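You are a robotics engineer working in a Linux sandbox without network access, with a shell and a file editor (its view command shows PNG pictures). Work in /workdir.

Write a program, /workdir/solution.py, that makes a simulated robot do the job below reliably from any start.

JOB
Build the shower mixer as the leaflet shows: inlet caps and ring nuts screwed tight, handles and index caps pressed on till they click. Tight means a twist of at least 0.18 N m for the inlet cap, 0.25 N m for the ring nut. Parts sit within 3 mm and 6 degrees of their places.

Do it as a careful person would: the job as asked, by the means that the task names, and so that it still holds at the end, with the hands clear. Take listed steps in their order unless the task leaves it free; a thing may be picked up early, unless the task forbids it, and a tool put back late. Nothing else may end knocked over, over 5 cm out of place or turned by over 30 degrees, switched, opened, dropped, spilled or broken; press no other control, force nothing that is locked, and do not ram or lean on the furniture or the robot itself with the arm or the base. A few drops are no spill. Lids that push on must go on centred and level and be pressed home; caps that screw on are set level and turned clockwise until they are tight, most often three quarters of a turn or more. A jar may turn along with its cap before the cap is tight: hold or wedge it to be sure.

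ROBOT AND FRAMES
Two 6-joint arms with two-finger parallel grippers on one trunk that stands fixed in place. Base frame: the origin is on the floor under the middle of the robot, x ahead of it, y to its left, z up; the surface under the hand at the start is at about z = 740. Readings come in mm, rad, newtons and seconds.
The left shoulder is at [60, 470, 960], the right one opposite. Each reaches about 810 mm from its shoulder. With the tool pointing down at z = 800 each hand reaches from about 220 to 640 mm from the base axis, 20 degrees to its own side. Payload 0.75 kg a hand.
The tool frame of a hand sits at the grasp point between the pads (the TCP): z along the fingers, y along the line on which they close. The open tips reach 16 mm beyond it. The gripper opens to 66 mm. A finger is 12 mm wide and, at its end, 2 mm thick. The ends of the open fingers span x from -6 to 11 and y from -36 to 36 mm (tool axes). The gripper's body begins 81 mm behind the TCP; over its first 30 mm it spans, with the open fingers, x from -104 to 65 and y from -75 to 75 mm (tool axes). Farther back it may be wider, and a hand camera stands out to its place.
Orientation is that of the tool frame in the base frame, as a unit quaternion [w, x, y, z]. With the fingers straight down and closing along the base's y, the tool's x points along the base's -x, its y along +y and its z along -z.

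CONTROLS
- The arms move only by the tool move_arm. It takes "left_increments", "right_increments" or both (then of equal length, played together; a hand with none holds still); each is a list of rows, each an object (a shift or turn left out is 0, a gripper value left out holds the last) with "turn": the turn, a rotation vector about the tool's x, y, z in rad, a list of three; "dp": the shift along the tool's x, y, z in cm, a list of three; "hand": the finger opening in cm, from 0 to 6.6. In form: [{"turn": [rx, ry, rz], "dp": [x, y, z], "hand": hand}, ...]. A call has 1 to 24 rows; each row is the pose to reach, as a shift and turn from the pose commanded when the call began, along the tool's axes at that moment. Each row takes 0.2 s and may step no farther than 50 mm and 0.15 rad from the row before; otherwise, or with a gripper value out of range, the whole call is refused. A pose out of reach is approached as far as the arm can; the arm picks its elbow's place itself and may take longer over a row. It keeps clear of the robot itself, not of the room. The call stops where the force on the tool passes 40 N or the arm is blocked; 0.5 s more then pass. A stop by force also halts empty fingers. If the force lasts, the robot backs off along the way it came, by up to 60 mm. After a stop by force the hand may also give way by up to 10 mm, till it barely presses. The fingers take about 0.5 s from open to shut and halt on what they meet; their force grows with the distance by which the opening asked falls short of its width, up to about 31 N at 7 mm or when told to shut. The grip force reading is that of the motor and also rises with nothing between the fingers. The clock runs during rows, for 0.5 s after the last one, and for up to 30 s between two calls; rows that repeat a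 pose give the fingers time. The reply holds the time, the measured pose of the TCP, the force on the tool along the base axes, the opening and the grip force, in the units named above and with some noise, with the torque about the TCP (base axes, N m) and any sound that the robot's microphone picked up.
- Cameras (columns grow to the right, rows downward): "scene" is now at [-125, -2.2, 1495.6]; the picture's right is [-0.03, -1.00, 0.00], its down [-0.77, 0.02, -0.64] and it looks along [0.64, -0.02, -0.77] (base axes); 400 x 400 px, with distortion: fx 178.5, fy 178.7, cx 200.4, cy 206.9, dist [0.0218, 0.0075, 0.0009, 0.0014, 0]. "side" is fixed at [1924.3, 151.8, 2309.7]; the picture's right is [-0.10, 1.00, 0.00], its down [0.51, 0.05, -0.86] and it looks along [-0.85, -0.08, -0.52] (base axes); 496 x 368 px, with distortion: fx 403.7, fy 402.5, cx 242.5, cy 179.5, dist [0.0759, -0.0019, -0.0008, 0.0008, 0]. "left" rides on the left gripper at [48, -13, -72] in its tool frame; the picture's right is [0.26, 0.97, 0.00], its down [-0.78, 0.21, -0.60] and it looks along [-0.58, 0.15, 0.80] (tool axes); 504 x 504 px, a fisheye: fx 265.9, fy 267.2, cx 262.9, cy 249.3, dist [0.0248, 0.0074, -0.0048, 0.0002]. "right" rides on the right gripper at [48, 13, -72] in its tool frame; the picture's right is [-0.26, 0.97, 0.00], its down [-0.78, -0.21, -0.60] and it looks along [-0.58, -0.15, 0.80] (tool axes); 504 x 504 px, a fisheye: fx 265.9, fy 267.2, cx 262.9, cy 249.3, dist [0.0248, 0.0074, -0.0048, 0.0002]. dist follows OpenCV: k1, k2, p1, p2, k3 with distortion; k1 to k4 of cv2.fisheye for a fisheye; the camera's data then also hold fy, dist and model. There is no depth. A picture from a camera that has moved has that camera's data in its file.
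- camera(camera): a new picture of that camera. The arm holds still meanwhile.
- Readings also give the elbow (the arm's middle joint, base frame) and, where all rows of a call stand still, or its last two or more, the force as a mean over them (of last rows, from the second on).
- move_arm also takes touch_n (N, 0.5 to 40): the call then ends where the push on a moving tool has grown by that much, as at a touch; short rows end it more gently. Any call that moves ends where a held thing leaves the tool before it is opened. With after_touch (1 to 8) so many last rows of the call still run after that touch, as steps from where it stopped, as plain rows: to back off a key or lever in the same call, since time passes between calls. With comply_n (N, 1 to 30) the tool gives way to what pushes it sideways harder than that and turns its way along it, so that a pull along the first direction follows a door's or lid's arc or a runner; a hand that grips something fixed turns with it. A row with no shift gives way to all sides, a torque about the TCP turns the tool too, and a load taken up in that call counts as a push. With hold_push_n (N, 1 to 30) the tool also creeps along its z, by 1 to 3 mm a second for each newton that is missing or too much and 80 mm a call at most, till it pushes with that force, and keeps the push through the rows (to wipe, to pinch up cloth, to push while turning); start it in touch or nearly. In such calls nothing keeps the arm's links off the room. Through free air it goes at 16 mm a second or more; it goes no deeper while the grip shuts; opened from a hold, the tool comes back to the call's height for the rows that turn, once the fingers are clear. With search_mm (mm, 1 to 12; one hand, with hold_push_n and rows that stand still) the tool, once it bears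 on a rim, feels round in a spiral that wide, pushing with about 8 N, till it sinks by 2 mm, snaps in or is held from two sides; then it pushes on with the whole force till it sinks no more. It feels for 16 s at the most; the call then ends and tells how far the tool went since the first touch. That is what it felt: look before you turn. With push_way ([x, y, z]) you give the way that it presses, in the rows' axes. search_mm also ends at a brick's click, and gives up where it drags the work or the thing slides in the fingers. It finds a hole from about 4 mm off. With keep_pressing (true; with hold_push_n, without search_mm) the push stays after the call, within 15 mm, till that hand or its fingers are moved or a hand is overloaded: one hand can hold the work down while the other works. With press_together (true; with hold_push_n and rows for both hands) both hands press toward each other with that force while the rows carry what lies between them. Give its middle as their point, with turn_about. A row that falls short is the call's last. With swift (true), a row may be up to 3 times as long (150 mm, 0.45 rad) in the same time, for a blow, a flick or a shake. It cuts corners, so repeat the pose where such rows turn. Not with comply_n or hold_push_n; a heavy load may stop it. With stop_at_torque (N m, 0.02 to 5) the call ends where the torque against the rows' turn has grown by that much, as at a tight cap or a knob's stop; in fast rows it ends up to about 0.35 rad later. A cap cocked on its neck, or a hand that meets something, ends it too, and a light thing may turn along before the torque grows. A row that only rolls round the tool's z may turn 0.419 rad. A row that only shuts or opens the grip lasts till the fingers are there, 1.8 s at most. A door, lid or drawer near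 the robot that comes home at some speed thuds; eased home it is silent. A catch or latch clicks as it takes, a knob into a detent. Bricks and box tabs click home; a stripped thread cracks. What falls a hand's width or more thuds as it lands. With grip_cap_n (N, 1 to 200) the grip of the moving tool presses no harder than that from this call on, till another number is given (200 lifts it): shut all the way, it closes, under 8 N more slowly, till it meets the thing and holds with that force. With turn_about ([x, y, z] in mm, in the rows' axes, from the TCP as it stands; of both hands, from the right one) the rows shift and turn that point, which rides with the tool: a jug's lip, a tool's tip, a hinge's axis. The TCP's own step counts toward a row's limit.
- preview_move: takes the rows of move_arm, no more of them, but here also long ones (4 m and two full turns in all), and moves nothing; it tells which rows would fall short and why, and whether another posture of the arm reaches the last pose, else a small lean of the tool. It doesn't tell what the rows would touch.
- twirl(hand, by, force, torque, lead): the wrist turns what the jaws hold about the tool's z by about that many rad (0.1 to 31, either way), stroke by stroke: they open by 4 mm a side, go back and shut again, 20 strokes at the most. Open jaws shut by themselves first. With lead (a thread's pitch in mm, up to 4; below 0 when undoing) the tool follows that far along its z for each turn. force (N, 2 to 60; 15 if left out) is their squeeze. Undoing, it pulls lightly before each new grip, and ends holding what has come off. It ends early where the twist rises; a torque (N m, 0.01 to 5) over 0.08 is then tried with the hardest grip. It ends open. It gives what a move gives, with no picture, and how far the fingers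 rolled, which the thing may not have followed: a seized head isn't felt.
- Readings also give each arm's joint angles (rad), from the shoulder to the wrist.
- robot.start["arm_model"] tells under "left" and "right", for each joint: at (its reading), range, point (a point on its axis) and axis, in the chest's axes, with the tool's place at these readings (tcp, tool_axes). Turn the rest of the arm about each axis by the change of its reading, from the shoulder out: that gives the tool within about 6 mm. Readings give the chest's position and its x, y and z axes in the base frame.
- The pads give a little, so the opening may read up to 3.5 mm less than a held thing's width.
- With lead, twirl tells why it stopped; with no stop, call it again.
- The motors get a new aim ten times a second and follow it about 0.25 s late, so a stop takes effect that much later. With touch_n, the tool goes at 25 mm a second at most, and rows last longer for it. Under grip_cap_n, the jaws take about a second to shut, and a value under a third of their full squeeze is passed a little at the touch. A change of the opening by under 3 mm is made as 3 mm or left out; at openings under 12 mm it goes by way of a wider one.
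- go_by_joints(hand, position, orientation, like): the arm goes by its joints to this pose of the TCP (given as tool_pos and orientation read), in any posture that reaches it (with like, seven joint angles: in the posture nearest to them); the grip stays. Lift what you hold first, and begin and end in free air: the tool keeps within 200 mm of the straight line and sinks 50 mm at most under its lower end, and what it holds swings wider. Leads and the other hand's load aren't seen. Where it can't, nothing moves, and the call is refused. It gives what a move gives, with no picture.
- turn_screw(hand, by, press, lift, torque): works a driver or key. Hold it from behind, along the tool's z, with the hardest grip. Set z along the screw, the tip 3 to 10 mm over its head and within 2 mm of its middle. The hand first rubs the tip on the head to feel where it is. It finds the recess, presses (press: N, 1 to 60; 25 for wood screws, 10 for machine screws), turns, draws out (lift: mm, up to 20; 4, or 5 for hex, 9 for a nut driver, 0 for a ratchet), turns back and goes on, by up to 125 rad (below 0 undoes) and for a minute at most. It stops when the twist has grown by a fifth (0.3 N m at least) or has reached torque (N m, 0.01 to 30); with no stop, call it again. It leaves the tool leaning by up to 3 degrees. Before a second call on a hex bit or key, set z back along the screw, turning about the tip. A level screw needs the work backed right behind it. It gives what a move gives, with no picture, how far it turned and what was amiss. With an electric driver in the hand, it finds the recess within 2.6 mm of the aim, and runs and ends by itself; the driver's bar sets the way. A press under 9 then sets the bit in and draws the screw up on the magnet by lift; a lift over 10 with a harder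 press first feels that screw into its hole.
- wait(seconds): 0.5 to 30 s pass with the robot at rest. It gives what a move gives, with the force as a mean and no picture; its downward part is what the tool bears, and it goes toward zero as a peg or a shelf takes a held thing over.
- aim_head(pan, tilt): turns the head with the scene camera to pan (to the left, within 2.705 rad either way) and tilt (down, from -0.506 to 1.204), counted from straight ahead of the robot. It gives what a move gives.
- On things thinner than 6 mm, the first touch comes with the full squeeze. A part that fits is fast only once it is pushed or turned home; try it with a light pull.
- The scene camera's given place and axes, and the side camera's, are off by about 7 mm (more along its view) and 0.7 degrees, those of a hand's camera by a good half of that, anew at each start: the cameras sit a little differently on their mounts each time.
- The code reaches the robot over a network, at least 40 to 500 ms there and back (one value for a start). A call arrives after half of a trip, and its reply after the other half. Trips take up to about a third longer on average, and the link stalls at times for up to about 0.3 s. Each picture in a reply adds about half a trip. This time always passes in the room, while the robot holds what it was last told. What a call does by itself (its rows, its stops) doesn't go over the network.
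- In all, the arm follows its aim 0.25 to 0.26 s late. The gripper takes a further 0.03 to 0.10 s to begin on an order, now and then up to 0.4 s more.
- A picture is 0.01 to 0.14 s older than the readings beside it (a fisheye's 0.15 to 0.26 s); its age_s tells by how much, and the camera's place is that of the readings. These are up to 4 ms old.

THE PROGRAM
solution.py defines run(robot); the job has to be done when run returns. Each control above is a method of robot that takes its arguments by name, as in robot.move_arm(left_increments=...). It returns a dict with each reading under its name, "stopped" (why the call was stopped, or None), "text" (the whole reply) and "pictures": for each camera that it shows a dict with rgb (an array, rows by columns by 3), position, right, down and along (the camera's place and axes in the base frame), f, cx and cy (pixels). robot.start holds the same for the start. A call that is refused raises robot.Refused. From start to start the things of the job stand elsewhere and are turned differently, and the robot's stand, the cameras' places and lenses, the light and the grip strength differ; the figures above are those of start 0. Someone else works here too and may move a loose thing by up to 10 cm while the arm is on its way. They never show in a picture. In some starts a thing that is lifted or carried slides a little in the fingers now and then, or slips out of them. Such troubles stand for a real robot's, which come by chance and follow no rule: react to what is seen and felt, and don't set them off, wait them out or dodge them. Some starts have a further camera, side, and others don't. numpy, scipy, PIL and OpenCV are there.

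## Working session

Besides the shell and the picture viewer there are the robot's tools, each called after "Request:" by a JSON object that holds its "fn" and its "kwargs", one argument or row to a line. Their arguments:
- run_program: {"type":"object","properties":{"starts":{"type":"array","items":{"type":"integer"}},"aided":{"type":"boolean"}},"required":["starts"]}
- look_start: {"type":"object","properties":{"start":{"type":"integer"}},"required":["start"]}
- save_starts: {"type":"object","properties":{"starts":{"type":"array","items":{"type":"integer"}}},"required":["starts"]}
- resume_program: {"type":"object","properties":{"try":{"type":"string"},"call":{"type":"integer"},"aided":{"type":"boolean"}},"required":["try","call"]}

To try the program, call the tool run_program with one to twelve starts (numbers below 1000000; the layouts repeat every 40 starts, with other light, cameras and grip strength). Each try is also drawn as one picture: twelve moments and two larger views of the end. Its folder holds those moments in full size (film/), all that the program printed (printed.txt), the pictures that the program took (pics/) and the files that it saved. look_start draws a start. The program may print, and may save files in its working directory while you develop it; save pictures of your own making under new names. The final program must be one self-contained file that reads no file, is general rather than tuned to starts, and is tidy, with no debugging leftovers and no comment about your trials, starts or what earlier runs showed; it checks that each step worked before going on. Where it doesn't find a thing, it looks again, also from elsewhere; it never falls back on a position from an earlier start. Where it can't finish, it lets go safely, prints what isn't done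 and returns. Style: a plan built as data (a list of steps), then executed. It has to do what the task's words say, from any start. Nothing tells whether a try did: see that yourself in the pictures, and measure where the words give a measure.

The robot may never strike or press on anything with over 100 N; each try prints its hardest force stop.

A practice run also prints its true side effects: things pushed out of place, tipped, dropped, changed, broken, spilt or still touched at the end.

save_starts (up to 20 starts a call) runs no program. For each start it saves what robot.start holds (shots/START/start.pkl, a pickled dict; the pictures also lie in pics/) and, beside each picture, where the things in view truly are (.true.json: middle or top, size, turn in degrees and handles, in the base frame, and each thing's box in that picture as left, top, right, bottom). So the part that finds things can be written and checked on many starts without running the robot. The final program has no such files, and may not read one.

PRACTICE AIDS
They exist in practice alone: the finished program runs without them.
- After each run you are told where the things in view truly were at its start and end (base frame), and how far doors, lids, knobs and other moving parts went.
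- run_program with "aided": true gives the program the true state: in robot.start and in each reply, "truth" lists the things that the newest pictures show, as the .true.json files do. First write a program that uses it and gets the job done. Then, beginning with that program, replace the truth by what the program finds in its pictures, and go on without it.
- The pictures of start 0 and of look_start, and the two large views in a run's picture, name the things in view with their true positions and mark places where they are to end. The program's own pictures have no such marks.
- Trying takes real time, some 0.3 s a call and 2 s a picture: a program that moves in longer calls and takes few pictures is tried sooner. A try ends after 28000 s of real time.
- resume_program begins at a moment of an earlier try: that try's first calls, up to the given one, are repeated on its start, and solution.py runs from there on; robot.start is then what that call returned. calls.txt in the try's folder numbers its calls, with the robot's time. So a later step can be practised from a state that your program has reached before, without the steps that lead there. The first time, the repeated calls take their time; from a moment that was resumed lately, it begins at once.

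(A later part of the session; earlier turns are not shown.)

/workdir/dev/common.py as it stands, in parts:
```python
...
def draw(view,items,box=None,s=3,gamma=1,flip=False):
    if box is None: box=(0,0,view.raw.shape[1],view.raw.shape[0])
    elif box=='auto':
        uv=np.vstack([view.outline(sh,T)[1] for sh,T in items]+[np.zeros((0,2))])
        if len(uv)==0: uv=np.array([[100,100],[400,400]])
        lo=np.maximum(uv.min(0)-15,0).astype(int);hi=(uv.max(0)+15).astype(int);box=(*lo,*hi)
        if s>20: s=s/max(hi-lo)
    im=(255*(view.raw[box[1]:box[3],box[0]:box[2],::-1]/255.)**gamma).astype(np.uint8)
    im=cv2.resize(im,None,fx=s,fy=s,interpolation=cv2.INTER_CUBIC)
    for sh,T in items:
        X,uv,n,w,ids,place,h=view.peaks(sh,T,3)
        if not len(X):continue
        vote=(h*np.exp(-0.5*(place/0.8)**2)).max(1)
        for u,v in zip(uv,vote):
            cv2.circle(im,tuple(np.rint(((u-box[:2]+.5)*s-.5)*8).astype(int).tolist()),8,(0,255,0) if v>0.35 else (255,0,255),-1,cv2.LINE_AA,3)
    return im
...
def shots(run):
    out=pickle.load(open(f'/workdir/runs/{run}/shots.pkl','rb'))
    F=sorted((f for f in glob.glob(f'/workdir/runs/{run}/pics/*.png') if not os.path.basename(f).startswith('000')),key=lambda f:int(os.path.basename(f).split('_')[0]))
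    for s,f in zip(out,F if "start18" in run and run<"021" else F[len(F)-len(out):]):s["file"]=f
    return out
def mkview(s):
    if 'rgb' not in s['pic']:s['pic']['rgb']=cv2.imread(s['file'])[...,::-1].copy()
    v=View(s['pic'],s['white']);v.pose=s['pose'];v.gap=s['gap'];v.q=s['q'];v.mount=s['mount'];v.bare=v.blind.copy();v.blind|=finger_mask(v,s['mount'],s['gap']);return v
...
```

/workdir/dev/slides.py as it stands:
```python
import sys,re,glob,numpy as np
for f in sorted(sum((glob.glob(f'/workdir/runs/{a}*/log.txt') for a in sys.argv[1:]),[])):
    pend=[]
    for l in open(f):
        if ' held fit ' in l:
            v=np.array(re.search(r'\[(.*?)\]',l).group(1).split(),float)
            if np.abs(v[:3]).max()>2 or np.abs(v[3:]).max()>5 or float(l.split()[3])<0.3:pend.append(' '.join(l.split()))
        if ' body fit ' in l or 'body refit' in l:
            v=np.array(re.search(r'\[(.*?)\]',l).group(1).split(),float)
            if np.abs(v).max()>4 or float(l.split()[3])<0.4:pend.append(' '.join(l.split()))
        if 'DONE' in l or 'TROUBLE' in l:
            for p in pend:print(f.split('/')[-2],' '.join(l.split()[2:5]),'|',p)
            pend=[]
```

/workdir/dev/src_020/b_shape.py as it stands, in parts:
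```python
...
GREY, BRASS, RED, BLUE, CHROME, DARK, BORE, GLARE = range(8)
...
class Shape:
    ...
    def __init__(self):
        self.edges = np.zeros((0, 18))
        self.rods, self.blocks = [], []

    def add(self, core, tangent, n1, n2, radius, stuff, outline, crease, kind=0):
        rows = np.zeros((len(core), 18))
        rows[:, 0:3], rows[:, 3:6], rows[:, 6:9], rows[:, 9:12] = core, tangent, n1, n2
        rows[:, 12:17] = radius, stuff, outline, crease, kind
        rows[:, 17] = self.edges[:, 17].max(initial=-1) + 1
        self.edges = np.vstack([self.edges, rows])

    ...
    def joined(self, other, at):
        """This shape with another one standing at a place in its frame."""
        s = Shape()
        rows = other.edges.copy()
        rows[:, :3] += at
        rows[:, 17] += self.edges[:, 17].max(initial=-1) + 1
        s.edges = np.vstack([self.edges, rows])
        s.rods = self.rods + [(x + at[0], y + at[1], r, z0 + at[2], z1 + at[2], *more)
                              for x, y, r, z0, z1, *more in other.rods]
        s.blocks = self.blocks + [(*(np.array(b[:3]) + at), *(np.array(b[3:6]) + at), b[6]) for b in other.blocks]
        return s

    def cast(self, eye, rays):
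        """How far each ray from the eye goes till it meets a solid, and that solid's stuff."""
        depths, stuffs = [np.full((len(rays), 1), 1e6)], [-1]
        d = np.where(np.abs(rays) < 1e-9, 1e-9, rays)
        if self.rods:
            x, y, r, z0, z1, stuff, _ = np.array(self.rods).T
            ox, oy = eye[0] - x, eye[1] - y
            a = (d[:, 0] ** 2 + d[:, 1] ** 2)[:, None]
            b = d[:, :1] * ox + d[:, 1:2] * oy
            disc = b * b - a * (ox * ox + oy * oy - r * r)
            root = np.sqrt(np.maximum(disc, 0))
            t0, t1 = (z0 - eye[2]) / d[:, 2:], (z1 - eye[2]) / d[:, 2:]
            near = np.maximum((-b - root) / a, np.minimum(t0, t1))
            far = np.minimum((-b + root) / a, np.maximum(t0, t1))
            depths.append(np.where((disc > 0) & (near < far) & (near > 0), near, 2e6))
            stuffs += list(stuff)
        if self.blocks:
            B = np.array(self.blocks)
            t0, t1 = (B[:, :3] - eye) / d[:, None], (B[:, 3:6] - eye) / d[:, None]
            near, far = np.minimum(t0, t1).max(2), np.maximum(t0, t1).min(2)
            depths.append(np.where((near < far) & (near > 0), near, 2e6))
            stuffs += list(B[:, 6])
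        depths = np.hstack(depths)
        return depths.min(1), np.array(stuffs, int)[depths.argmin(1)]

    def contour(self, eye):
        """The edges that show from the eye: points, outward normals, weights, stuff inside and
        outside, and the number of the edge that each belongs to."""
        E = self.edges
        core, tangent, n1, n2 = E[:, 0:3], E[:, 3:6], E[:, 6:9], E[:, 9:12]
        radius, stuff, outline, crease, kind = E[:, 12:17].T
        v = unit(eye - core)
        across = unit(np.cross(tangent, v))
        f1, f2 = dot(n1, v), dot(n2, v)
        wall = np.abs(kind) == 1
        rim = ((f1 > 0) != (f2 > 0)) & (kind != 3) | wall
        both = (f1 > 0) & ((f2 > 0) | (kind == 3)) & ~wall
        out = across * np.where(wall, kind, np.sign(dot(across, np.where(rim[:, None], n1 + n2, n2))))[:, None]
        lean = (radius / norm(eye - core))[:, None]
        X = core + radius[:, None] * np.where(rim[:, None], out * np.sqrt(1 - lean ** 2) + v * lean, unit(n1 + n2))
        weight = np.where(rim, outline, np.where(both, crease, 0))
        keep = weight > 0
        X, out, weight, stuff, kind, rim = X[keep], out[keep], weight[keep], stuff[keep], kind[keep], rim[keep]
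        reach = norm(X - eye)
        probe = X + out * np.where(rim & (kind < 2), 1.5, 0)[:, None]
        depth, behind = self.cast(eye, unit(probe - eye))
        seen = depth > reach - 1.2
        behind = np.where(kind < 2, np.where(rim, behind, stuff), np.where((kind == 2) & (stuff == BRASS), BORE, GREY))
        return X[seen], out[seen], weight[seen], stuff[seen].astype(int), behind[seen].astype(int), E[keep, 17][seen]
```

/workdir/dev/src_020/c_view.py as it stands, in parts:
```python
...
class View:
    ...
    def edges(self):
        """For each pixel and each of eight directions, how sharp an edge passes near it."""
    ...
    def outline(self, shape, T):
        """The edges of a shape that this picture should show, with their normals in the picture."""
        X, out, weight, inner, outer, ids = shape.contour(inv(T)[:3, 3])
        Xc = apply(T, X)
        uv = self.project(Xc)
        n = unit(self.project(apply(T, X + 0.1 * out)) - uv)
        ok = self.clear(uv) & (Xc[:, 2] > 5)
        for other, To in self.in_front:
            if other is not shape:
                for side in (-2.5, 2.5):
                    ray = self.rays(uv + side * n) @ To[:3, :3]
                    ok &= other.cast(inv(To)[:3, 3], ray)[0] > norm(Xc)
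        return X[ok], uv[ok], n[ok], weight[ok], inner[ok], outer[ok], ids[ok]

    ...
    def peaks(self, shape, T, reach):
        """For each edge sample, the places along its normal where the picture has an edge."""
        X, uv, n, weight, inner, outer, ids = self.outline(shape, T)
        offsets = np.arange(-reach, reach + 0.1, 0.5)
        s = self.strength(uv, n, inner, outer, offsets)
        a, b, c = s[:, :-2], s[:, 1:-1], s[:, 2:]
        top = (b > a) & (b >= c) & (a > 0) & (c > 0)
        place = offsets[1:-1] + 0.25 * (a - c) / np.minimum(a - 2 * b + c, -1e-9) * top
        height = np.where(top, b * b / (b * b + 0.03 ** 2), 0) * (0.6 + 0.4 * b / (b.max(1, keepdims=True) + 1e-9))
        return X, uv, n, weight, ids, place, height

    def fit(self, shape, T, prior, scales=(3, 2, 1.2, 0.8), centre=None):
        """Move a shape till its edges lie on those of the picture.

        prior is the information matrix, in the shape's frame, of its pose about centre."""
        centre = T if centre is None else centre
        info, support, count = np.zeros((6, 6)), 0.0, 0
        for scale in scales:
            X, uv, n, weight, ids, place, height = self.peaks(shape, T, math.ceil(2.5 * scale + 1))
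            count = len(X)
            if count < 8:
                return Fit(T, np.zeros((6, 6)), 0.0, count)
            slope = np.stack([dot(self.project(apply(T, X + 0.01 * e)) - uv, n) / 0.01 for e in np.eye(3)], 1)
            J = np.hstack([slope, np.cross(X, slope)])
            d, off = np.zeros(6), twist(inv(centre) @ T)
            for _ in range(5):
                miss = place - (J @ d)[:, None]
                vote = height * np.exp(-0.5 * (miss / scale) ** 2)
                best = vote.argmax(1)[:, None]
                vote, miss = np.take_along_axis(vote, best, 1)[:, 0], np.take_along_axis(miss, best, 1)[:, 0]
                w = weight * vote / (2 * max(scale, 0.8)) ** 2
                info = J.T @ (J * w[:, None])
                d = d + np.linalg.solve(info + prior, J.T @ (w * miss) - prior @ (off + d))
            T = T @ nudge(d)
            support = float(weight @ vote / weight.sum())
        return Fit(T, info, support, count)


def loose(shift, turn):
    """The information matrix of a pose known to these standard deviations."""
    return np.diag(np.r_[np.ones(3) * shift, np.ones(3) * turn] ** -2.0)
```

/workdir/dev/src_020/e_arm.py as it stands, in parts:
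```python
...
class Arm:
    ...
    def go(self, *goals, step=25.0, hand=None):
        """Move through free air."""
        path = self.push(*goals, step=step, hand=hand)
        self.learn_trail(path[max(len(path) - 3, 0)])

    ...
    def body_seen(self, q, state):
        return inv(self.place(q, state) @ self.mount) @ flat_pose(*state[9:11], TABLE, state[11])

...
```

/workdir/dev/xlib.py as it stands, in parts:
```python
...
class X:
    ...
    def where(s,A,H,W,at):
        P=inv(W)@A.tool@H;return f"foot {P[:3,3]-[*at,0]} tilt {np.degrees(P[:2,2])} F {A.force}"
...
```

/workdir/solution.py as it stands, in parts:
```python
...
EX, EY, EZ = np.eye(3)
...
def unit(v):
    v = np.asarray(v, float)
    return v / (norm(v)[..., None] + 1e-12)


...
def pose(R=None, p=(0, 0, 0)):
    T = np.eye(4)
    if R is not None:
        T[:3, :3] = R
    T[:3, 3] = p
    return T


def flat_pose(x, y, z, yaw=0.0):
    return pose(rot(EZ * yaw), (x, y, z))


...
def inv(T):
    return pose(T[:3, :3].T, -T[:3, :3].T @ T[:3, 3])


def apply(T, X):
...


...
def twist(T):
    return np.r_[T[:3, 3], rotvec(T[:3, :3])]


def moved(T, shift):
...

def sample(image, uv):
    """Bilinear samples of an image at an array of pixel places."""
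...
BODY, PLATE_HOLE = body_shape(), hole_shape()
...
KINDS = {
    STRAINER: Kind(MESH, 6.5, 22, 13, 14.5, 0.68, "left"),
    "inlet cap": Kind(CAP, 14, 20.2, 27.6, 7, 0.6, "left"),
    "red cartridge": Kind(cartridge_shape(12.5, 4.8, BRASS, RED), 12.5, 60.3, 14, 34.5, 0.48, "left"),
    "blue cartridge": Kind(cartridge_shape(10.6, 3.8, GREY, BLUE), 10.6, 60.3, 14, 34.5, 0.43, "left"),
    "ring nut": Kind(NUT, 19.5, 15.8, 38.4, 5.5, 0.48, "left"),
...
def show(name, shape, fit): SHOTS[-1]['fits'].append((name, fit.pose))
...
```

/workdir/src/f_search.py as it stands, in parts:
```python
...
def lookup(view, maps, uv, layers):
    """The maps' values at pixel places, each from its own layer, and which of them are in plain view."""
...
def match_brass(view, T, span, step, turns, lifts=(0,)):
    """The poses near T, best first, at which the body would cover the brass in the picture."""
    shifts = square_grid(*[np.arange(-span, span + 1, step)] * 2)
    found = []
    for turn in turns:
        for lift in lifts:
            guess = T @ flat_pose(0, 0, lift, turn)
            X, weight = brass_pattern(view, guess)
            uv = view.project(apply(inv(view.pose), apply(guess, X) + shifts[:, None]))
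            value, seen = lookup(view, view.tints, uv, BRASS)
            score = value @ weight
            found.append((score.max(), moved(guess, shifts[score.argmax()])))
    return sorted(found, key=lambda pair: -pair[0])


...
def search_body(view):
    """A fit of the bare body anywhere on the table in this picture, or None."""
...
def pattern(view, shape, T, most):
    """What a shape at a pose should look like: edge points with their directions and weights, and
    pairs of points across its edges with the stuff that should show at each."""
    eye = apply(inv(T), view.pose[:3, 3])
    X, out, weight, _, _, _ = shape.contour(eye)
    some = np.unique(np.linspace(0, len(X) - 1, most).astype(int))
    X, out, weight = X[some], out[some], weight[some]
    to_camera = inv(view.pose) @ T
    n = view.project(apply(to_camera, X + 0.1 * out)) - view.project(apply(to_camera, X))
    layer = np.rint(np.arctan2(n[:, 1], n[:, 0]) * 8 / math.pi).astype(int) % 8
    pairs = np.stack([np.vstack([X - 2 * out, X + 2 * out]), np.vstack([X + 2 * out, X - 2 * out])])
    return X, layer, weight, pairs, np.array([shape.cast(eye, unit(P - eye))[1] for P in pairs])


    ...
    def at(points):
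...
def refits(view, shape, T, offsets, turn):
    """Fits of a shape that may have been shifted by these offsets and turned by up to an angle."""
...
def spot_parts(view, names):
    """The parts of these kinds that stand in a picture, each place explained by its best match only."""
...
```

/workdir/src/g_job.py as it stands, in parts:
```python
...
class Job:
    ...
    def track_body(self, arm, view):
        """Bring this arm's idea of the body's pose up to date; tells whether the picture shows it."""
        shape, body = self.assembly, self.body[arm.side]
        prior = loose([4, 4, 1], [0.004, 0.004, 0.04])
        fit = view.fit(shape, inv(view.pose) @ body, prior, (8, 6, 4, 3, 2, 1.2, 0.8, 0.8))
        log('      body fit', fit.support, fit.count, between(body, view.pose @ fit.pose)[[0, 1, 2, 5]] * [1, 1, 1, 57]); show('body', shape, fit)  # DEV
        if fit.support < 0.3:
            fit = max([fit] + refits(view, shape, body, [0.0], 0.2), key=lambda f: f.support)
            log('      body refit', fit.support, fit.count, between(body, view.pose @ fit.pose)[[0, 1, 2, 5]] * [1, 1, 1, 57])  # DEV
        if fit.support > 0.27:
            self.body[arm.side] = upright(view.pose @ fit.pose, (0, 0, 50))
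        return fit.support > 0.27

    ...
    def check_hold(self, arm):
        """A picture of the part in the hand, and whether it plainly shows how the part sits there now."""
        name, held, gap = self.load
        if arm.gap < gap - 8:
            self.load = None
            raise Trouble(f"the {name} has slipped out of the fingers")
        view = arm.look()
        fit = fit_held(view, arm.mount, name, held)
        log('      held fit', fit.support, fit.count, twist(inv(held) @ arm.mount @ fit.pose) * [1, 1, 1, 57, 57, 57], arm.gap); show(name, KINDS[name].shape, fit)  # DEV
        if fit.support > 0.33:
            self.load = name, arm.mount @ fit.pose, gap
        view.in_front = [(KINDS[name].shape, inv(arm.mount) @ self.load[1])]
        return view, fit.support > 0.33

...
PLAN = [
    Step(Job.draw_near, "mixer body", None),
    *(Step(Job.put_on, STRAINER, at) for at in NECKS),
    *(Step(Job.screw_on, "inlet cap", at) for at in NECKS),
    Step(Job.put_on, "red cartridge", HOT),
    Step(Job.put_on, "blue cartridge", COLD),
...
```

```bash
cd /workdir; grep -n -B32 -A22 "sits too high" runs/021_start18/log.txt | grep -v "settle\|drift" | cut -c1-200; echo ------; head -16 runs/021_start24/log.txt | cut -c1-220
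```

```text
130-243       peek TRUE off [0.3 0.8] z [33. 54.] tilt 0 yaw -138.0 body [315.  -2.] 162
131-243    twists 0.28 0.36
132-247       body fit 0.62 570 [ 0.4 -0.1  0.2 -0. ]
133-247    height 33.88 0.62 92 [0.36, 0.34, 0.31, 0.22] TRUE off [0.3 0.8] z [33. 54.] tilt 0 yaw -138.0 body [315.  -2.] 162
134-248 DONE 4 inlet cap t=395 TRUE off [0.3 0.8] z [33. 54.] tilt 0 yaw -138.0 body [315.  -2.] 162
135-250       sees blue cartridge 0.40 [502. 209.] red cartridge 0.34 [561. 220.] ring nut 0.18 [620. 196.] inlet cap 0.14 [457. 213.]
136-250    part fit 0.71 [456.  212.5 743.5]
137-252    part fit 0.65 [-0.5  0.2  0.8] lean 0.12 swing -0.0
140-256    gap 26.6
141-258       held fit 0.64 55 [ 0.2 -0.1  0.2 -0.9 -0.3 -0. ] 26.6
142-260       held fit 0.68 56 [-0.1  0.2  0.1 -0.3 -0.1  0. ] 26.6
143-262       held fit 0.69 56 [-0.1  0.   0.1 -0.1 -0.3 -0. ] 26.6
144-262       body fit 0.55 635 [-0.4  0.3 -0.2  0.2]
145-264       held fit 0.59 55 [-0.1  0.1  0.2  0.3 -0.3  0. ] 26.6
146-264       body fit 0.56 506 [-0.1  0.1  0.1  0. ]
148-270    mate [ 0.  -1.1 -3.1] [-9.  19.7  6.1]
149-271    mate [ 1.  -2.5 -3.9] [-7.3 17.5  4.1]
150-276       body fit 0.56 529 [-0.3 -0.2 -0.2 -0.1]
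151-276    height 43.16 0.54 92 [0.13, 0.12, 0.29, 0.29] TRUE off [-3.1  4.6] z [34. 63.] tilt 12 yaw -120.0 body [314.  -2.] 162
152-278       body fit 0.58 586 [ 0.2 -0.1  0.2  0.3]
153-278    height 38.05 0.35 92 [0.06, 0.07, 0.07, 0.07] TRUE off [-3.1  4.6] z [34. 63.] tilt 12 yaw -120.0 body [314.  -2.] 162
154-280       body fit 0.53 545 [ 0.2 -0.  -0.2 -0.2]
155-280    height 42.94 0.61 93 [0.2, 0.22, 0.38, 0.37] TRUE off [-3.1  4.6] z [34. 63.] tilt 12 yaw -120.0 body [314.  -2.] 162
156:280 TROUBLE the inlet cap sits too high TRUE off [-3.1  4.6] z [34. 63.] tilt 12 yaw -120.0 body [314.  -2.] 162
157-285       body fit 0.56 527 [ 0.1  0.2 -0.  -0.1]
158-285    height 43.05 0.54 92 [0.14, 0.13, 0.3, 0.29] TRUE off [-3.1  4.6] z [34. 63.] tilt 12 yaw -120.0 body [314.  -2.] 162
159-287       body fit 0.59 586 [-0.2  0.4  0.4  0.3]
160-287    height 42.39 0.31 92 [0.05, 0.07, 0.06, 0.08] TRUE off [-3.1  4.6] z [34. 63.] tilt 12 yaw -120.0 body [314.  -2.] 162
161-289       body fit 0.52 569 [ 0.3 -0.3 -0.4 -0.2]
162-289    height 42.76 0.61 93 [0.23, 0.23, 0.38, 0.38] TRUE off [-3.1  4.6] z [34. 63.] tilt 12 yaw -120.0 body [314.  -2.] 162
165-292    gap 27.0
166-294       held fit 0.72 67 [-2.   1.6 -2.7 -9.4 -9.6  0.1] 27.0
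167-296       held fit 0.71 67 [-0.1  0.2 -0.2  0.6 -0.1  0. ] 27.0
168-298       held fit 0.72 67 [ 0.1 -0.1  0.1  0.3  0.2  0. ] 27.0
169-298       body fit 0.58 619 [-0.2  0.1  0.4 -0. ]
170-300       held fit 0.53 68 [-0.2  0.  -0.1 -0.3 -0.2 -0. ] 27.0
171-300       body fit 0.56 506 [ 0.3 -0.1 -0.1  0.1]
173-306    mate [-0.3  0.3 -1.5] [-11.4  27.7  12.6]
174-307    mate [-1.1  1.8 -1.6] [-11.9  27.8  12.4]
175-308       lower -9.15 [-1.   1.6 -1.7] [-10.6  25.8  15.9]
176-313       body fit 0.56 531 [-0.8 -0.5 -0.1 -0.2]
177-313    height 37.55 0.86 92 [0.58, 0.58, 0.58, 0.58] TRUE off [0.4 0.4] z [37. 58.] tilt 0 yaw -112.0 body [314.  -3.] 162
------
18 right cal 0.7 [572.7  -3.1 740. ] [-0.   0.5 -0.9 -1.2 -0.9 -0.7]
18 body at [572.7  -3.1 740. ] [([565.0, 1.0, 769.0], -48.0)]
22       settle 1 [ 0.2 -0.4  1.2] [-1.3  0.8 -0.8]
25 MOVED mixer body [429.0, -3.0, 769.0] [740.0, 798.0] tilt 0 from [565.   1. 769.]
26 MOVED mixer body [391.0, 2.0, 769.0] [740.0, 798.0] tilt 0 from [565.   1. 769.]
26    CALL move_arm {} | stopped in row 7 (right hand): the held thing left the tool; the commanded pose is now the measured one
26 TROUBLE the right arm was stopped: stopped in row 7 (right hand): the held thing left the tool; the commanded pose is now the measured one 
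43 left cal 0.63 [379.6  -3.2 740. ] [-0.  -0.5  0.6  1.8  1.8  2.2]
43 body at [379.6  -3.2 740. ] [([391.0, 2.0, 769.0], -69.0)]
50       settle 4 [-0.8  0.3 -0.3] [-1.6  2.5  4.9]
53 MOVED mixer body [318.0, 28.0, 769.0] [740.0, 798.0] tilt 0 from [565.   1. 769.]
58 body at [307.3  23.7 739.9] [([318.0, 28.0, 769.0], -43.0)]
68 left cal 0.61 [307.6  23.2 739.9] [-0.  -0.4  0.5  1.8  1.7  1.8]
81 right cal 0.63 [325.9  24.6 740.2] [ 0.   0.4 -0.5 -1.2 -1.  -0.5]
82 DONE 1 mixer body t=150 
85       sees ring nut 0.44 [619. 261.] ring nut 0.41 [617. 353.] red cartridge 0.38 [507. 302.] inlet cap 0.32 [455. 279.] mesh strainer 0.31 [455. 335.] inlet cap 0.30 [457. 215.] blue cartridge 0.29 [539. 349.] mesh s
```

```bash
cd /workdir/dev; python3 st.py 021; grep -h "twists" ../runs/021_*/log.txt | cut -c1-60 | awk '{printf "%s; ", $3" "$4" "$5" "$6}'; echo; python3 slides.py 021 | tail -30
```

```text
mixer body 106.8
mesh straine t 53 mates [20] part [0.03 0.64 0.72] held [0.57 0.68 0.84] body [0.45 0.52 0.58] settle 2.3 hz [0.18 1.46 2.63] hs [0.83 0.87 0.94]
inlet cap t 207 mates [19  1] part [0.51 0.61 0.69] held [0.13 0.29 0.65] body [0.5  0.54 0.58] settle 2.5 hz [-0.12  0.77  9.16] hs [0.31 0.48 0.66]
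cartridge t 53 mates [20] part [0.53 0.59 0.67] held [0.27 0.41 0.58] body [0.51 0.52 0.57] settle 2.5 hz [0.01 0.69 6.62] hs [0.33 0.4  0.68]
ring nut t 202 mates [20] part [0.6  0.65 0.71] held [0.22 0.4  0.64] body [0.48 0.53 0.58] settle 2.5 hz [0.03 1.01 7.91] hs [0.26 0.38 0.6 ]
chrome sleev t 56 mates [19  1] part [0.62 0.63 0.68] held [0.49 0.53 0.6 ] body [0.52 0.55 0.62] settle 2.0 hz [-0.37  0.44  1.11] hs [0.53 0.61 0.67]
cover plate t 82 mates [10] part [0.63 0.69 0.82] held [0.56 0.62 0.69] body [0.52 0.53 0.61] settle 2.2 hz [-0.06  0.39  1.26] hs [0.8  0.82 0.86]
handle t 58 mates [20] part [0.74 0.76 0.82] held [0.67 0.74 0.81] body [0.44 0.5  0.54] settle 1.6 hz [-0.46  0.65  1.84] hs [0.88 0.93 1.02]
index cap t 55 mates [20] part [0.02 0.69 0.8 ] held [0.42 0.54 0.69] body [0.44 0.49 0.53] settle 1.9 hz [-1.42 -0.12  1.42] hs [0.6  0.64 0.7 ]
0.34 0.37  ; 0.38 0.39  ; 0.59 0.6  ; 0.53 0.51  ; 0.27 0.33  ; 0.25 0.37  ; 0.47 0.46  ; 0.43 0.35  ; 0.28 0.36  ; 0.31 0.32  ; 0.6 0.53  ; 0.54 0.58  ; 0.42 0.41  ; 0.37 0.43  ; 0.62 0.53  ; 0.72 0.63  ; 0.31 0.33  ; 0.25 0.28 0.25 0.35; 0.51 0.61  ; 0.43 0.44  ; 0.39 0.42  ; 0.39 0.38  ; 0.76 0.65  ; 0.68 0.64  ; 0.28 0.34  ; 0.3 0.36  ; 0.53 0.57  ; 0.5 0.4  ; 0.32 0.32  ; 0.34 0.33  ; 0.51 0.53  ; 0.56 0.46  ; 0.29 0.35  ; 0.35 0.36  ; 0.65 0.57  ; 0.53 0.58  ; 0.33 0.35  ; 0.3 0.3  ; 0.43 0.5  ; 0.47 0.52  ; 
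021_start0 5 inlet cap | 279 held fit 0.28 52 [-0.1 -0.1 -0.1 -0. -0.2 0. ] 26.8
021_start0 5 inlet cap | 281 held fit 0.17 58 [ 1.1 -0. 0.6 0.4 0.5 -0. ] 26.8
021_start16 5 inlet cap | 269 held fit 0.23 52 [ 0.2 0. -0.2 0. -0.3 0. ] 26.8
021_start16 5 inlet cap | 271 held fit 0.13 52 [ 0.3 -0.9 0.1 0.1 -0.3 0. ] 26.8
021_start16 6 red cartridge | 399 held fit 0.46 143 [ 2.2 1. -0.2 0.9 -2.1 0. ] 12.8
021_start18 4 inlet cap | 149 held fit 0.26 58 [ 0.2 0.4 -0.3 -0.2 -0. 0. ] 26.6
021_start18 5 inlet cap | 294 held fit 0.72 67 [-2. 1.6 -2.7 -9.4 -9.6 0.1] 27.0
021_start21 5 inlet cap | 275 held fit 0.27 56 [-0.1 -0.3 -0.1 0.1 0.1 -0. ] 27.0
021_start21 5 inlet cap | 277 held fit 0.24 62 [ 1.2 0.3 0.5 0.5 0.5 -0. ] 27.0
021_start24 6 red cartridge | 443 held fit 0.27 145 [ 2.3 0.1 0.3 0.7 -2.7 -0. ] 12.9
021_start25 3 mesh strainer | 110 held fit 0.78 27 [ 2.8 0.8 -2.4 0.6 -2.7 0. ] 11.2
021_start25 8 ring nut | 483 held fit 0.29 100 [ 0.2 -0.9 -0.2 0. -0.2 -0. ] 38.1
021_start25 12 cover plate | 814 held fit 0.63 232 [ 0. 0.1 -4.1 0.7 0.2 0.1] 57.0
021_start28 4 inlet cap | 128 held fit 0.27 65 [ 1.3 0.5 0.4 0.7 0.1 -0. ] 26.6
021_start31 9 ring nut | 571 held fit 0.22 107 [ 0.9 0. -0.1 -0.2 0.5 -0. ] 37.8
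021_start4 5 inlet cap | 273 held fit 0.25 62 [0.9 0.2 0.4 0.4 0.5 0. ] 26.8
021_start8 6 red cartridge | 361 held fit 0.4 148 [ 2.1 0.6 -0.2 0.5 -2.1 0. ] 12.7
021_start8 7 blue cartridge | 396 held fit 0.58 148 [ 0.4 0.2 2.2 -0.1 -0.6 0. ] 12.5
```

```bash
cd /workdir; grep -h -i "heard" runs/02[01]_*/log.txt | sed 's/.*heard/heard/' | sort | uniq -c; grep "peek\|DONE [45] \|height" runs/021_start4/log.txt | sed -n 3,14p | cut -c1-150
cat > dev/final.sh <<'E'
#!/bin/bash
cd /workdir; cat src/[a-z]_*.py | grep -v '# DEV$' | sed 's/; show(.*$//' > solution.py; python3 -m py_compile solution.py; rm -rf __pycache__
E
chmod +x dev/final.sh; dev/final.sh; wc -l solution.py; grep -n "log(\|show(\|peek(\|DEV\|truth\|relation" solution.py; awk 'length>120{print FILENAME": "FNR": "length}' solution.py | wc -l; awk 'length>120{print FNR": "$0}' solution.py; python3 -m pyflakes solution.py 2>&1 | head
```

```text
     76 heard: snap
153    height 40.29 0.55 93 [0.09, 0.27, 0.3, 0.27] TRUE off [ 0.7 -3. ] z [35. 61.] tilt 8 yaw -137.0 body [293.  20.] -2
236       peek TRUE off [-0.4 -0. ] z [33. 54.] tilt 0 yaw 24.0 body [293.  20.] -2
252       peek TRUE off [-0.4 -0. ] z [33. 54.] tilt 0 yaw 21.0 body [293.  20.] -2
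256    height 33.01 0.8 92 [0.54, 0.54, 0.54, 0.23] TRUE off [-0.4 -0. ] z [33. 54.] tilt 0 yaw 21.0 body [293.  20.] -2
257 DONE 4 inlet cap t=423 TRUE off [-0.4 -0. ] z [33. 54.] tilt 0 yaw 21.0 body [293.  20.] -2
291    height 37.7 0.58 93 [0.33, 0.34, 0.34, 0.33] TRUE off [0.3 1. ] z [37. 58.] tilt 0 yaw -116.0 body [292.  20.] -2
366       peek TRUE off [0.4 0. ] z [33. 54.] tilt 0 yaw -164.0 body [292.  20.] -2
391       peek TRUE off [0.4 0. ] z [33. 54.] tilt 0 yaw -167.0 body [292.  21.] -2
395    height 33.78 0.58 93 [0.36, 0.36, 0.29, 0.2] TRUE off [0.4 0. ] z [33. 54.] tilt 0 yaw -167.0 body [292.  21.] -2
396 DONE 5 inlet cap t=644 TRUE off [0.4 0. ] z [33. 54.] tilt 0 yaw -167.0 body [292.  21.] -2
428    height 32.41 0.41 140 [0.38, 0.38, 0.37, 0.36, 0.27, 0.26, 0.19, 0.16, 0.12, 0.13, 0.13] TRUE off [ 0.  -1.5] z [30. 91.] tilt 0 yaw -96.0 body
430    height 31.85 0.62 141 [0.46, 0.46, 0.45, 0.44, 0.25, 0.18, 0.16, 0.11, 0.1, 0.12, 0.12] TRUE off [ 0.  -1.5] z [30. 91.] tilt 0 yaw -96.0 body 
1753 solution.py
287:        tint = np.log(px[:, [0, 2]] / px[:, 1:2])
300:        logs = np.log(self.rgb + 0.04)
8
369:         g = sum(sample(self.rgb, at + s * along - step) - sample(self.rgb, at + s * along + step) for s in (-1, 1)) / 2.8
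883:             H = np.array([twist(inv(fit.pose) @ self.body_seen(view.q, state + d)) - miss for d in np.diag(tiny)]).T / tiny
981:     return np.where(brass[:, None], eye + unit(grid - eye) * depth[:, None], grid), np.where(brass, 1, -0.7) / brass.sum()
1026:             fits.append(view.fit(BODY, fits[-1].pose @ flat_pose(0, 0, 0, math.pi), loose(15, 0.07), (2, 1.2, 0.8, 0.8)))
1125:         covered = any(KINDS[k.name].shape.cast(apply(inv(k.pose), eye), rays @ k.pose[:3, :3])[1].max() >= 0 for k in kept)
1162:     slid = max((view.fit(kind.shape, inv(mount) @ guess, prior, (2, 1.5, 1, 1)) for guess in guesses), key=lambda f: f.support)
1248:         arm.go(*(moved(T, EZ * (level - T[2, 3])) for T in (arm.tool, goal) if T[2, 3] < level), goal, hand=hand, step=35)
1361:             fit = max(refits(view, self.assembly, body, np.arange(-90, 91, 60.0), 0.6), key=lambda f: f.support, default=None)
python3.13: No module named pyflakes
```

```bash
cd /workdir; python3 - <<'E'
def sub(f,a,b):
    s=open(f).read();assert s.count(a)==1,(f,a);open(f,'w').write(s.replace(a,b))
sub('src/c_view.py',"        g = sum(sample(self.rgb, at + s * along - step) - sample(self.rgb, at + s * along + step) for s in (-1, 1)) / 2.8\n",
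"        g = sum(sample(self.rgb, p - step) - sample(self.rgb, p + step) for p in (at - along, at + along)) / 2.8\n")
sub('src/e_arm.py',"            H = np.array([twist(inv(fit.pose) @ self.body_seen(view.q, state + d)) - miss for d in np.diag(tiny)]).T / tiny\n",
"            misses = np.array([twist(inv(fit.pose) @ self.body_seen(view.q, state + d)) for d in np.diag(tiny)])\n            H = (misses - miss).T / tiny\n")
sub('src/f_search.py',"    return np.where(brass[:, None], eye + unit(grid - eye) * depth[:, None], grid), np.where(brass, 1, -0.7) / brass.sum()\n",
"    points = np.where(brass[:, None], eye + unit(grid - eye) * depth[:, None], grid)\n    return points, np.where(brass, 1, -0.7) / brass.sum()\n")
sub('src/f_search.py',"            fits.append(view.fit(BODY, fits[-1].pose @ flat_pose(0, 0, 0, math.pi), loose(15, 0.07), (2, 1.2, 0.8, 0.8)))\n",
"            turned_round = fits[-1].pose @ flat_pose(0, 0, 0, math.pi)\n            fits.append(view.fit(BODY, turned_round, loose(15, 0.07), (2, 1.2, 0.8, 0.8)))\n")
sub('src/f_search.py',"        covered = any(KINDS[k.name].shape.cast(apply(inv(k.pose), eye), rays @ k.pose[:3, :3])[1].max() >= 0 for k in kept)\n",
"        covered = any(KINDS[k.name].shape.cast(apply(inv(k.pose), eye), rays @ k.pose[:3, :3])[1].max() >= 0\n                      for k in kept)\n")
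sub('src/f_search.py',"    slid = max((view.fit(kind.shape, inv(mount) @ guess, prior, (2, 1.5, 1, 1)) for guess in guesses), key=lambda f: f.support)\n",
"    slid = best_fit(view.fit(kind.shape, inv(mount) @ guess, prior, (2, 1.5, 1, 1)) for guess in guesses)\n")
sub('src/c_view.py',"def loose(shift, turn):",'''def best_fit(fits):
    return max(fits, key=lambda fit: fit.support, default=None)


def loose(shift, turn):''')
sub('src/g_job.py',"        arm.go(*(moved(T, EZ * (level - T[2, 3])) for T in (arm.tool, goal) if T[2, 3] < level), goal, hand=hand, step=35)\n",
"        corners = [moved(T, EZ * (level - T[2, 3])) for T in (arm.tool, goal) if T[2, 3] < level]\n        arm.go(*corners, goal, hand=hand, step=35)\n")
sub('src/g_job.py',"fit = max(refits(view, self.assembly, body, np.arange(-90, 91, 60.0), 0.6), key=lambda f: f.support, default=None)","fit = best_fit(refits(view, self.assembly, body, np.arange(-90, 91, 60.0), 0.6))")
sub('src/g_job.py',"fit = max([fit] + refits(view, shape, body, [0.0], 0.2), key=lambda f: f.support)","fit = best_fit([fit] + refits(view, shape, body, [0.0], 0.2))")
E
cat > dev/lint.py <<'E'
import ast,collections
src=open('/workdir/solution.py').read();T=ast.parse(src)
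loads=collections.Counter(n.id for n in ast.walk(T) if isinstance(n,ast.Name) and isinstance(n.ctx,ast.Load))
attrs=collections.Counter(n.attr for n in ast.walk(T) if isinstance(n,ast.Attribute) and isinstance(n.ctx,ast.Load))
for n in ast.walk(T):
    if isinstance(n,(ast.FunctionDef,ast.ClassDef)) and not loads[n.name] and not attrs[n.name] and n.name not in('run','__init__'): print('unused def',n.name)
    if isinstance(n,ast.Attribute) and isinstance(n.ctx,ast.Store) and not attrs[n.attr]: print('unused attr',n.attr,n.lineno)
    if isinstance(n,ast.FunctionDef):
        L={x.id for x in ast.walk(n) if isinstance(x,ast.Name) and isinstance(x.ctx,ast.Load)}
        S={x.id for x in ast.walk(n) if isinstance(x,ast.Name) and isinstance(x.ctx,ast.Store)}|{a.arg for a in n.args.args}
        u=S-L-{'_','self'}
        if u: print('unused in',n.name,u)
for n in T.body:
    if isinstance(n,ast.Assign):
        for x in ast.walk(n):
            if isinstance(x,ast.Name) and isinstance(x.ctx,ast.Store) and not loads[x.id]: print('unused global',x.id)
for i,l in enumerate(src.split('\n')):
    if len(l)>120: print('long',i+1)
E
dev/final.sh; python3 dev/lint.py; grep -n "rods.append\|bore" src/b_shape.py; cat dev/mock.py | head -30
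```

```text
unused in match_brass {'seen'}
unused in fit {'ids'}
unused in draw_near {'step', 'attempt'}
unused in set_down {'gap'}
41:    def rod(self, at, r, z0, z1, stuff, fillet=0.0, top=0.5, sides=1.0, foot=1.0, seam=0.0, bore=0.0):
42:        self.rods.append((at[0], at[1], r, z0, z1, stuff, bore))
exec(open("common.py").read())
import io,contextlib
LOG=[]
def log(*a):LOG.append(a)
show=peek=dev_step=lambda *a:None
relation=truth_of=lambda *a:''
dev_begin=lambda job,left:(JOB.append(job) or job,left)
class Mock:
    class Refused(Exception):pass
    def __init__(s,st):
        s.start=pickle.load(open(f'/workdir/shots/{st}/start.pkl','rb'));s.t=0;s.n=0;s.pics=0
        s.ch={k:Chain(s.start,k) for k in('left','right')};s.q={k:np.array(s.start[k+'_joint angles'])[JOINTS] for k in s.ch};s.gap={k:66. for k in s.ch};s.turned=0
        s.cmd={k:s.ch[k].forward(s.q[k])[0] for k in s.ch}
        s.body=truth(st,'mixer body')[0];s.parts=[Sighting(.9,n,T) for n in KINDS for T in truth(st,n)]
        while sum(p.name=='mesh strainer' for p in s.parts)<2:s.parts.append(Sighting(.9,'mesh strainer',flat_pose(470,470+len(s.parts),744)))
    def reply(s,stopped=None):
        r=dict(stopped=stopped,text='heard: snap' if s.gap['right']==WIDTH[0] and JOB and not JOB[0].load else '')
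        for k in s.ch:
            T=s.ch[k].forward(s.q[k])[0]
            r.update({k+'_finger_gap':s.gap[k],k+'_force':[0,0,0],k+'_moment':[0,0,.5 if s.turned%22==0 else 0],k+'_joint angles':np.insert(s.q[k],2,0),k+'_orientation':Rotation.from_matrix(T[:3,:3]).as_quat()[[3,0,1,2]],k+'_tool_pos':T[:3,3]})
        return r
    def move_arm(s,stop_at_torque=None,**kw):
        (key,rows),=kw.items();k=key.split('_')[0];assert 1<=len(rows)<=24;T0=s.cmd[k];prev=np.eye(4);s.n+=1;s.t+=.2*len(rows)+.8
        for r in rows:
            D=nudge(np.r_[np.array(r.get('dp',[0,0,0]))*10,r['turn']]);d=twist(inv(prev)@D);prev=D
            assert norm(d[:3])<50 and(norm(d[3:])<.15 or norm(d[:5])<1e-6 and abs(d[5])<.419),d
            s.q[k]=s.ch[k].solve(T0@D,s.q[k]);assert s.q[k] is not None
            if 'hand' in r:
                if r['hand']>0:s.gap[k]=r['hand']*10
                elif s.gap[k]!=WIDTH[0]:
```

```bash
cd /workdir; python3 - <<'E'
def sub(f,a,b):
    s=open(f).read();assert s.count(a)==1,(f,a);open(f,'w').write(s.replace(a,b))
sub('src/b_shape.py',", seam=0.0, bore=0.0):",", seam=0.0):")
sub('src/b_shape.py',"z0, z1, stuff, bore))","z0, z1, stuff))")
sub('src/b_shape.py',"x, y, r, z0, z1, stuff, _ = np.array(self.rods).T","x, y, r, z0, z1, stuff = np.array(self.rods).T")
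sub('src/b_shape.py',"""z1 + at[2], *more)
                              for x, y, r, z0, z1, *more in other.rods]""","""z1 + at[2], stuff)
                              for x, y, r, z0, z1, stuff in other.rods]""")
sub('src/f_search.py',"""            value, seen = lookup(view, view.tints, uv, BRASS)
            score = value @ weight
""","""            score = lookup(view, view.tints, uv, BRASS)[0] @ weight
""")
sub('src/g_job.py',"""        name, held, gap = self.load
        spot = SPARE""","""        name, held, _ = self.load
        spot = SPARE""")
# the edge numbers are not used by any fit
sub('src/b_shape.py',"self.edges = np.zeros((0, 18))","self.edges = np.zeros((0, 17))")
sub('src/b_shape.py',"rows = np.zeros((len(core), 18))","rows = np.zeros((len(core), 17))")
sub('src/b_shape.py',"        rows[:, 17] = self.edges[:, 17].max(initial=-1) + 1\n","")
sub('src/b_shape.py',"        rows[:, 17] += self.edges[:, 17].max(initial=-1) + 1\n","")
sub('src/b_shape.py',"""points, outward normals, weights, stuff inside and
        outside, and the number of the edge that each belongs to.\"\"\"""","""points, outward normals, weights, stuff inside and outside.\"\"\"""")
sub('src/b_shape.py',"behind[seen].astype(int), E[keep, 17][seen]","behind[seen].astype(int)")
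sub('src/c_view.py',"X, out, weight, inner, outer, ids = shape.contour","X, out, weight, inner, outer = shape.contour")
sub('src/c_view.py',"inner[ok], outer[ok], ids[ok]","inner[ok], outer[ok]")
sub('src/c_view.py',"X, uv, n, weight, inner, outer, ids = self.outline","X, uv, n, weight, inner, outer = self.outline")
sub('src/c_view.py',"return X, uv, n, weight, ids, place, height","return X, uv, n, weight, place, height")
sub('src/c_view.py',"X, uv, n, weight, ids, place, height = self.peaks","X, uv, n, weight, place, height = self.peaks")
sub('src/f_search.py',"X, out, weight, _, _, _ = shape.contour(eye)","X, out, weight, _, _ = shape.contour(eye)")
sub('dev/common.py',"X,uv,n,w,ids,place,h=","X,uv,n,w,place,h=")
sub('src/c_view.py',"""    def fit(self, shape, T, prior, scales=(3, 2, 1.2, 0.8), centre=None):
        \"\"\"Move a shape till its edges lie on those of the picture.

        prior is the information matrix, in the shape's frame, of its pose about centre.\"\"\"
        centre = T if centre is None else centre
""","""    def fit(self, shape, T, prior, scales):
        \"\"\"Move a shape till its edges lie on those of the picture.

        prior is the information matrix, in the shape's frame, of the pose that it starts from.\"\"\"
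        centre = T
""")
s=open('src/a_math.py').read()
open('src/a_math.py','w').write('''"""Builds the shower mixer of the leaflet with two arms.

The body is first drawn to where both hands reach it from straight above. Each part is then found with
a hand camera by fitting its outline, carried over, set on and, where it has to be, screwed tight or
pressed till it clicks. PLAN, at the end of this file, lists the steps. Lengths are in mm."""

'''+s)
E
grep -n "centre=" src/*.py; dev/final.sh; python3 dev/lint.py; cd dev; timeout 500 python3 mock.py 0 2>&1 | tail -2 | cut -c1-100; python3 - <<'E'
from common import *
S=shots('021_start0')
for s in S[3:5]+S[40:44]:
    v=mkview(s)
    if s['tag']=='mixer body': f=search_body(v);print(f.support,f.count)
    for n,T in s['fits']:
        if n!='body': print(n,v.fit(KINDS[n].shape,T,loose(1,0.01),(1,1)).support)
print([(x.name,round(x.score,2)) for x in spot_parts(mkview([s for s in S if s['tag']=='mesh strainer'][0]),list(KINDS)[:5])])
E
```

```text
unused in draw_near {'step', 'attempt'}
0 674 139 1365 The mixer is built.
mesh strainer [0.12 0.12]; inlet cap [0.12 0.13]; red cartridge [0.12 0.12]; blue cartridge [0.12 0.
0.5918168260146902 839
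0.5466653247314658 845
inlet cap 0.7214383774859933
inlet cap 0.7470196631968389
inlet cap 0.7202349977425203
inlet cap 0.608125983245109
[('ring nut', np.float64(0.34)), ('ring nut', np.float64(0.33)), ('red cartridge', np.float64(0.22)), ('blue cartridge', np.float64(0.2)), ('inlet cap', np.float64(0.18)), ('mesh strainer', np.float64(0.13)), ('mesh strainer', np.float64(0.11))]
```

```bash
cd /workdir; cp solution.py dev/final_022.py
```

```text
(no output)
```

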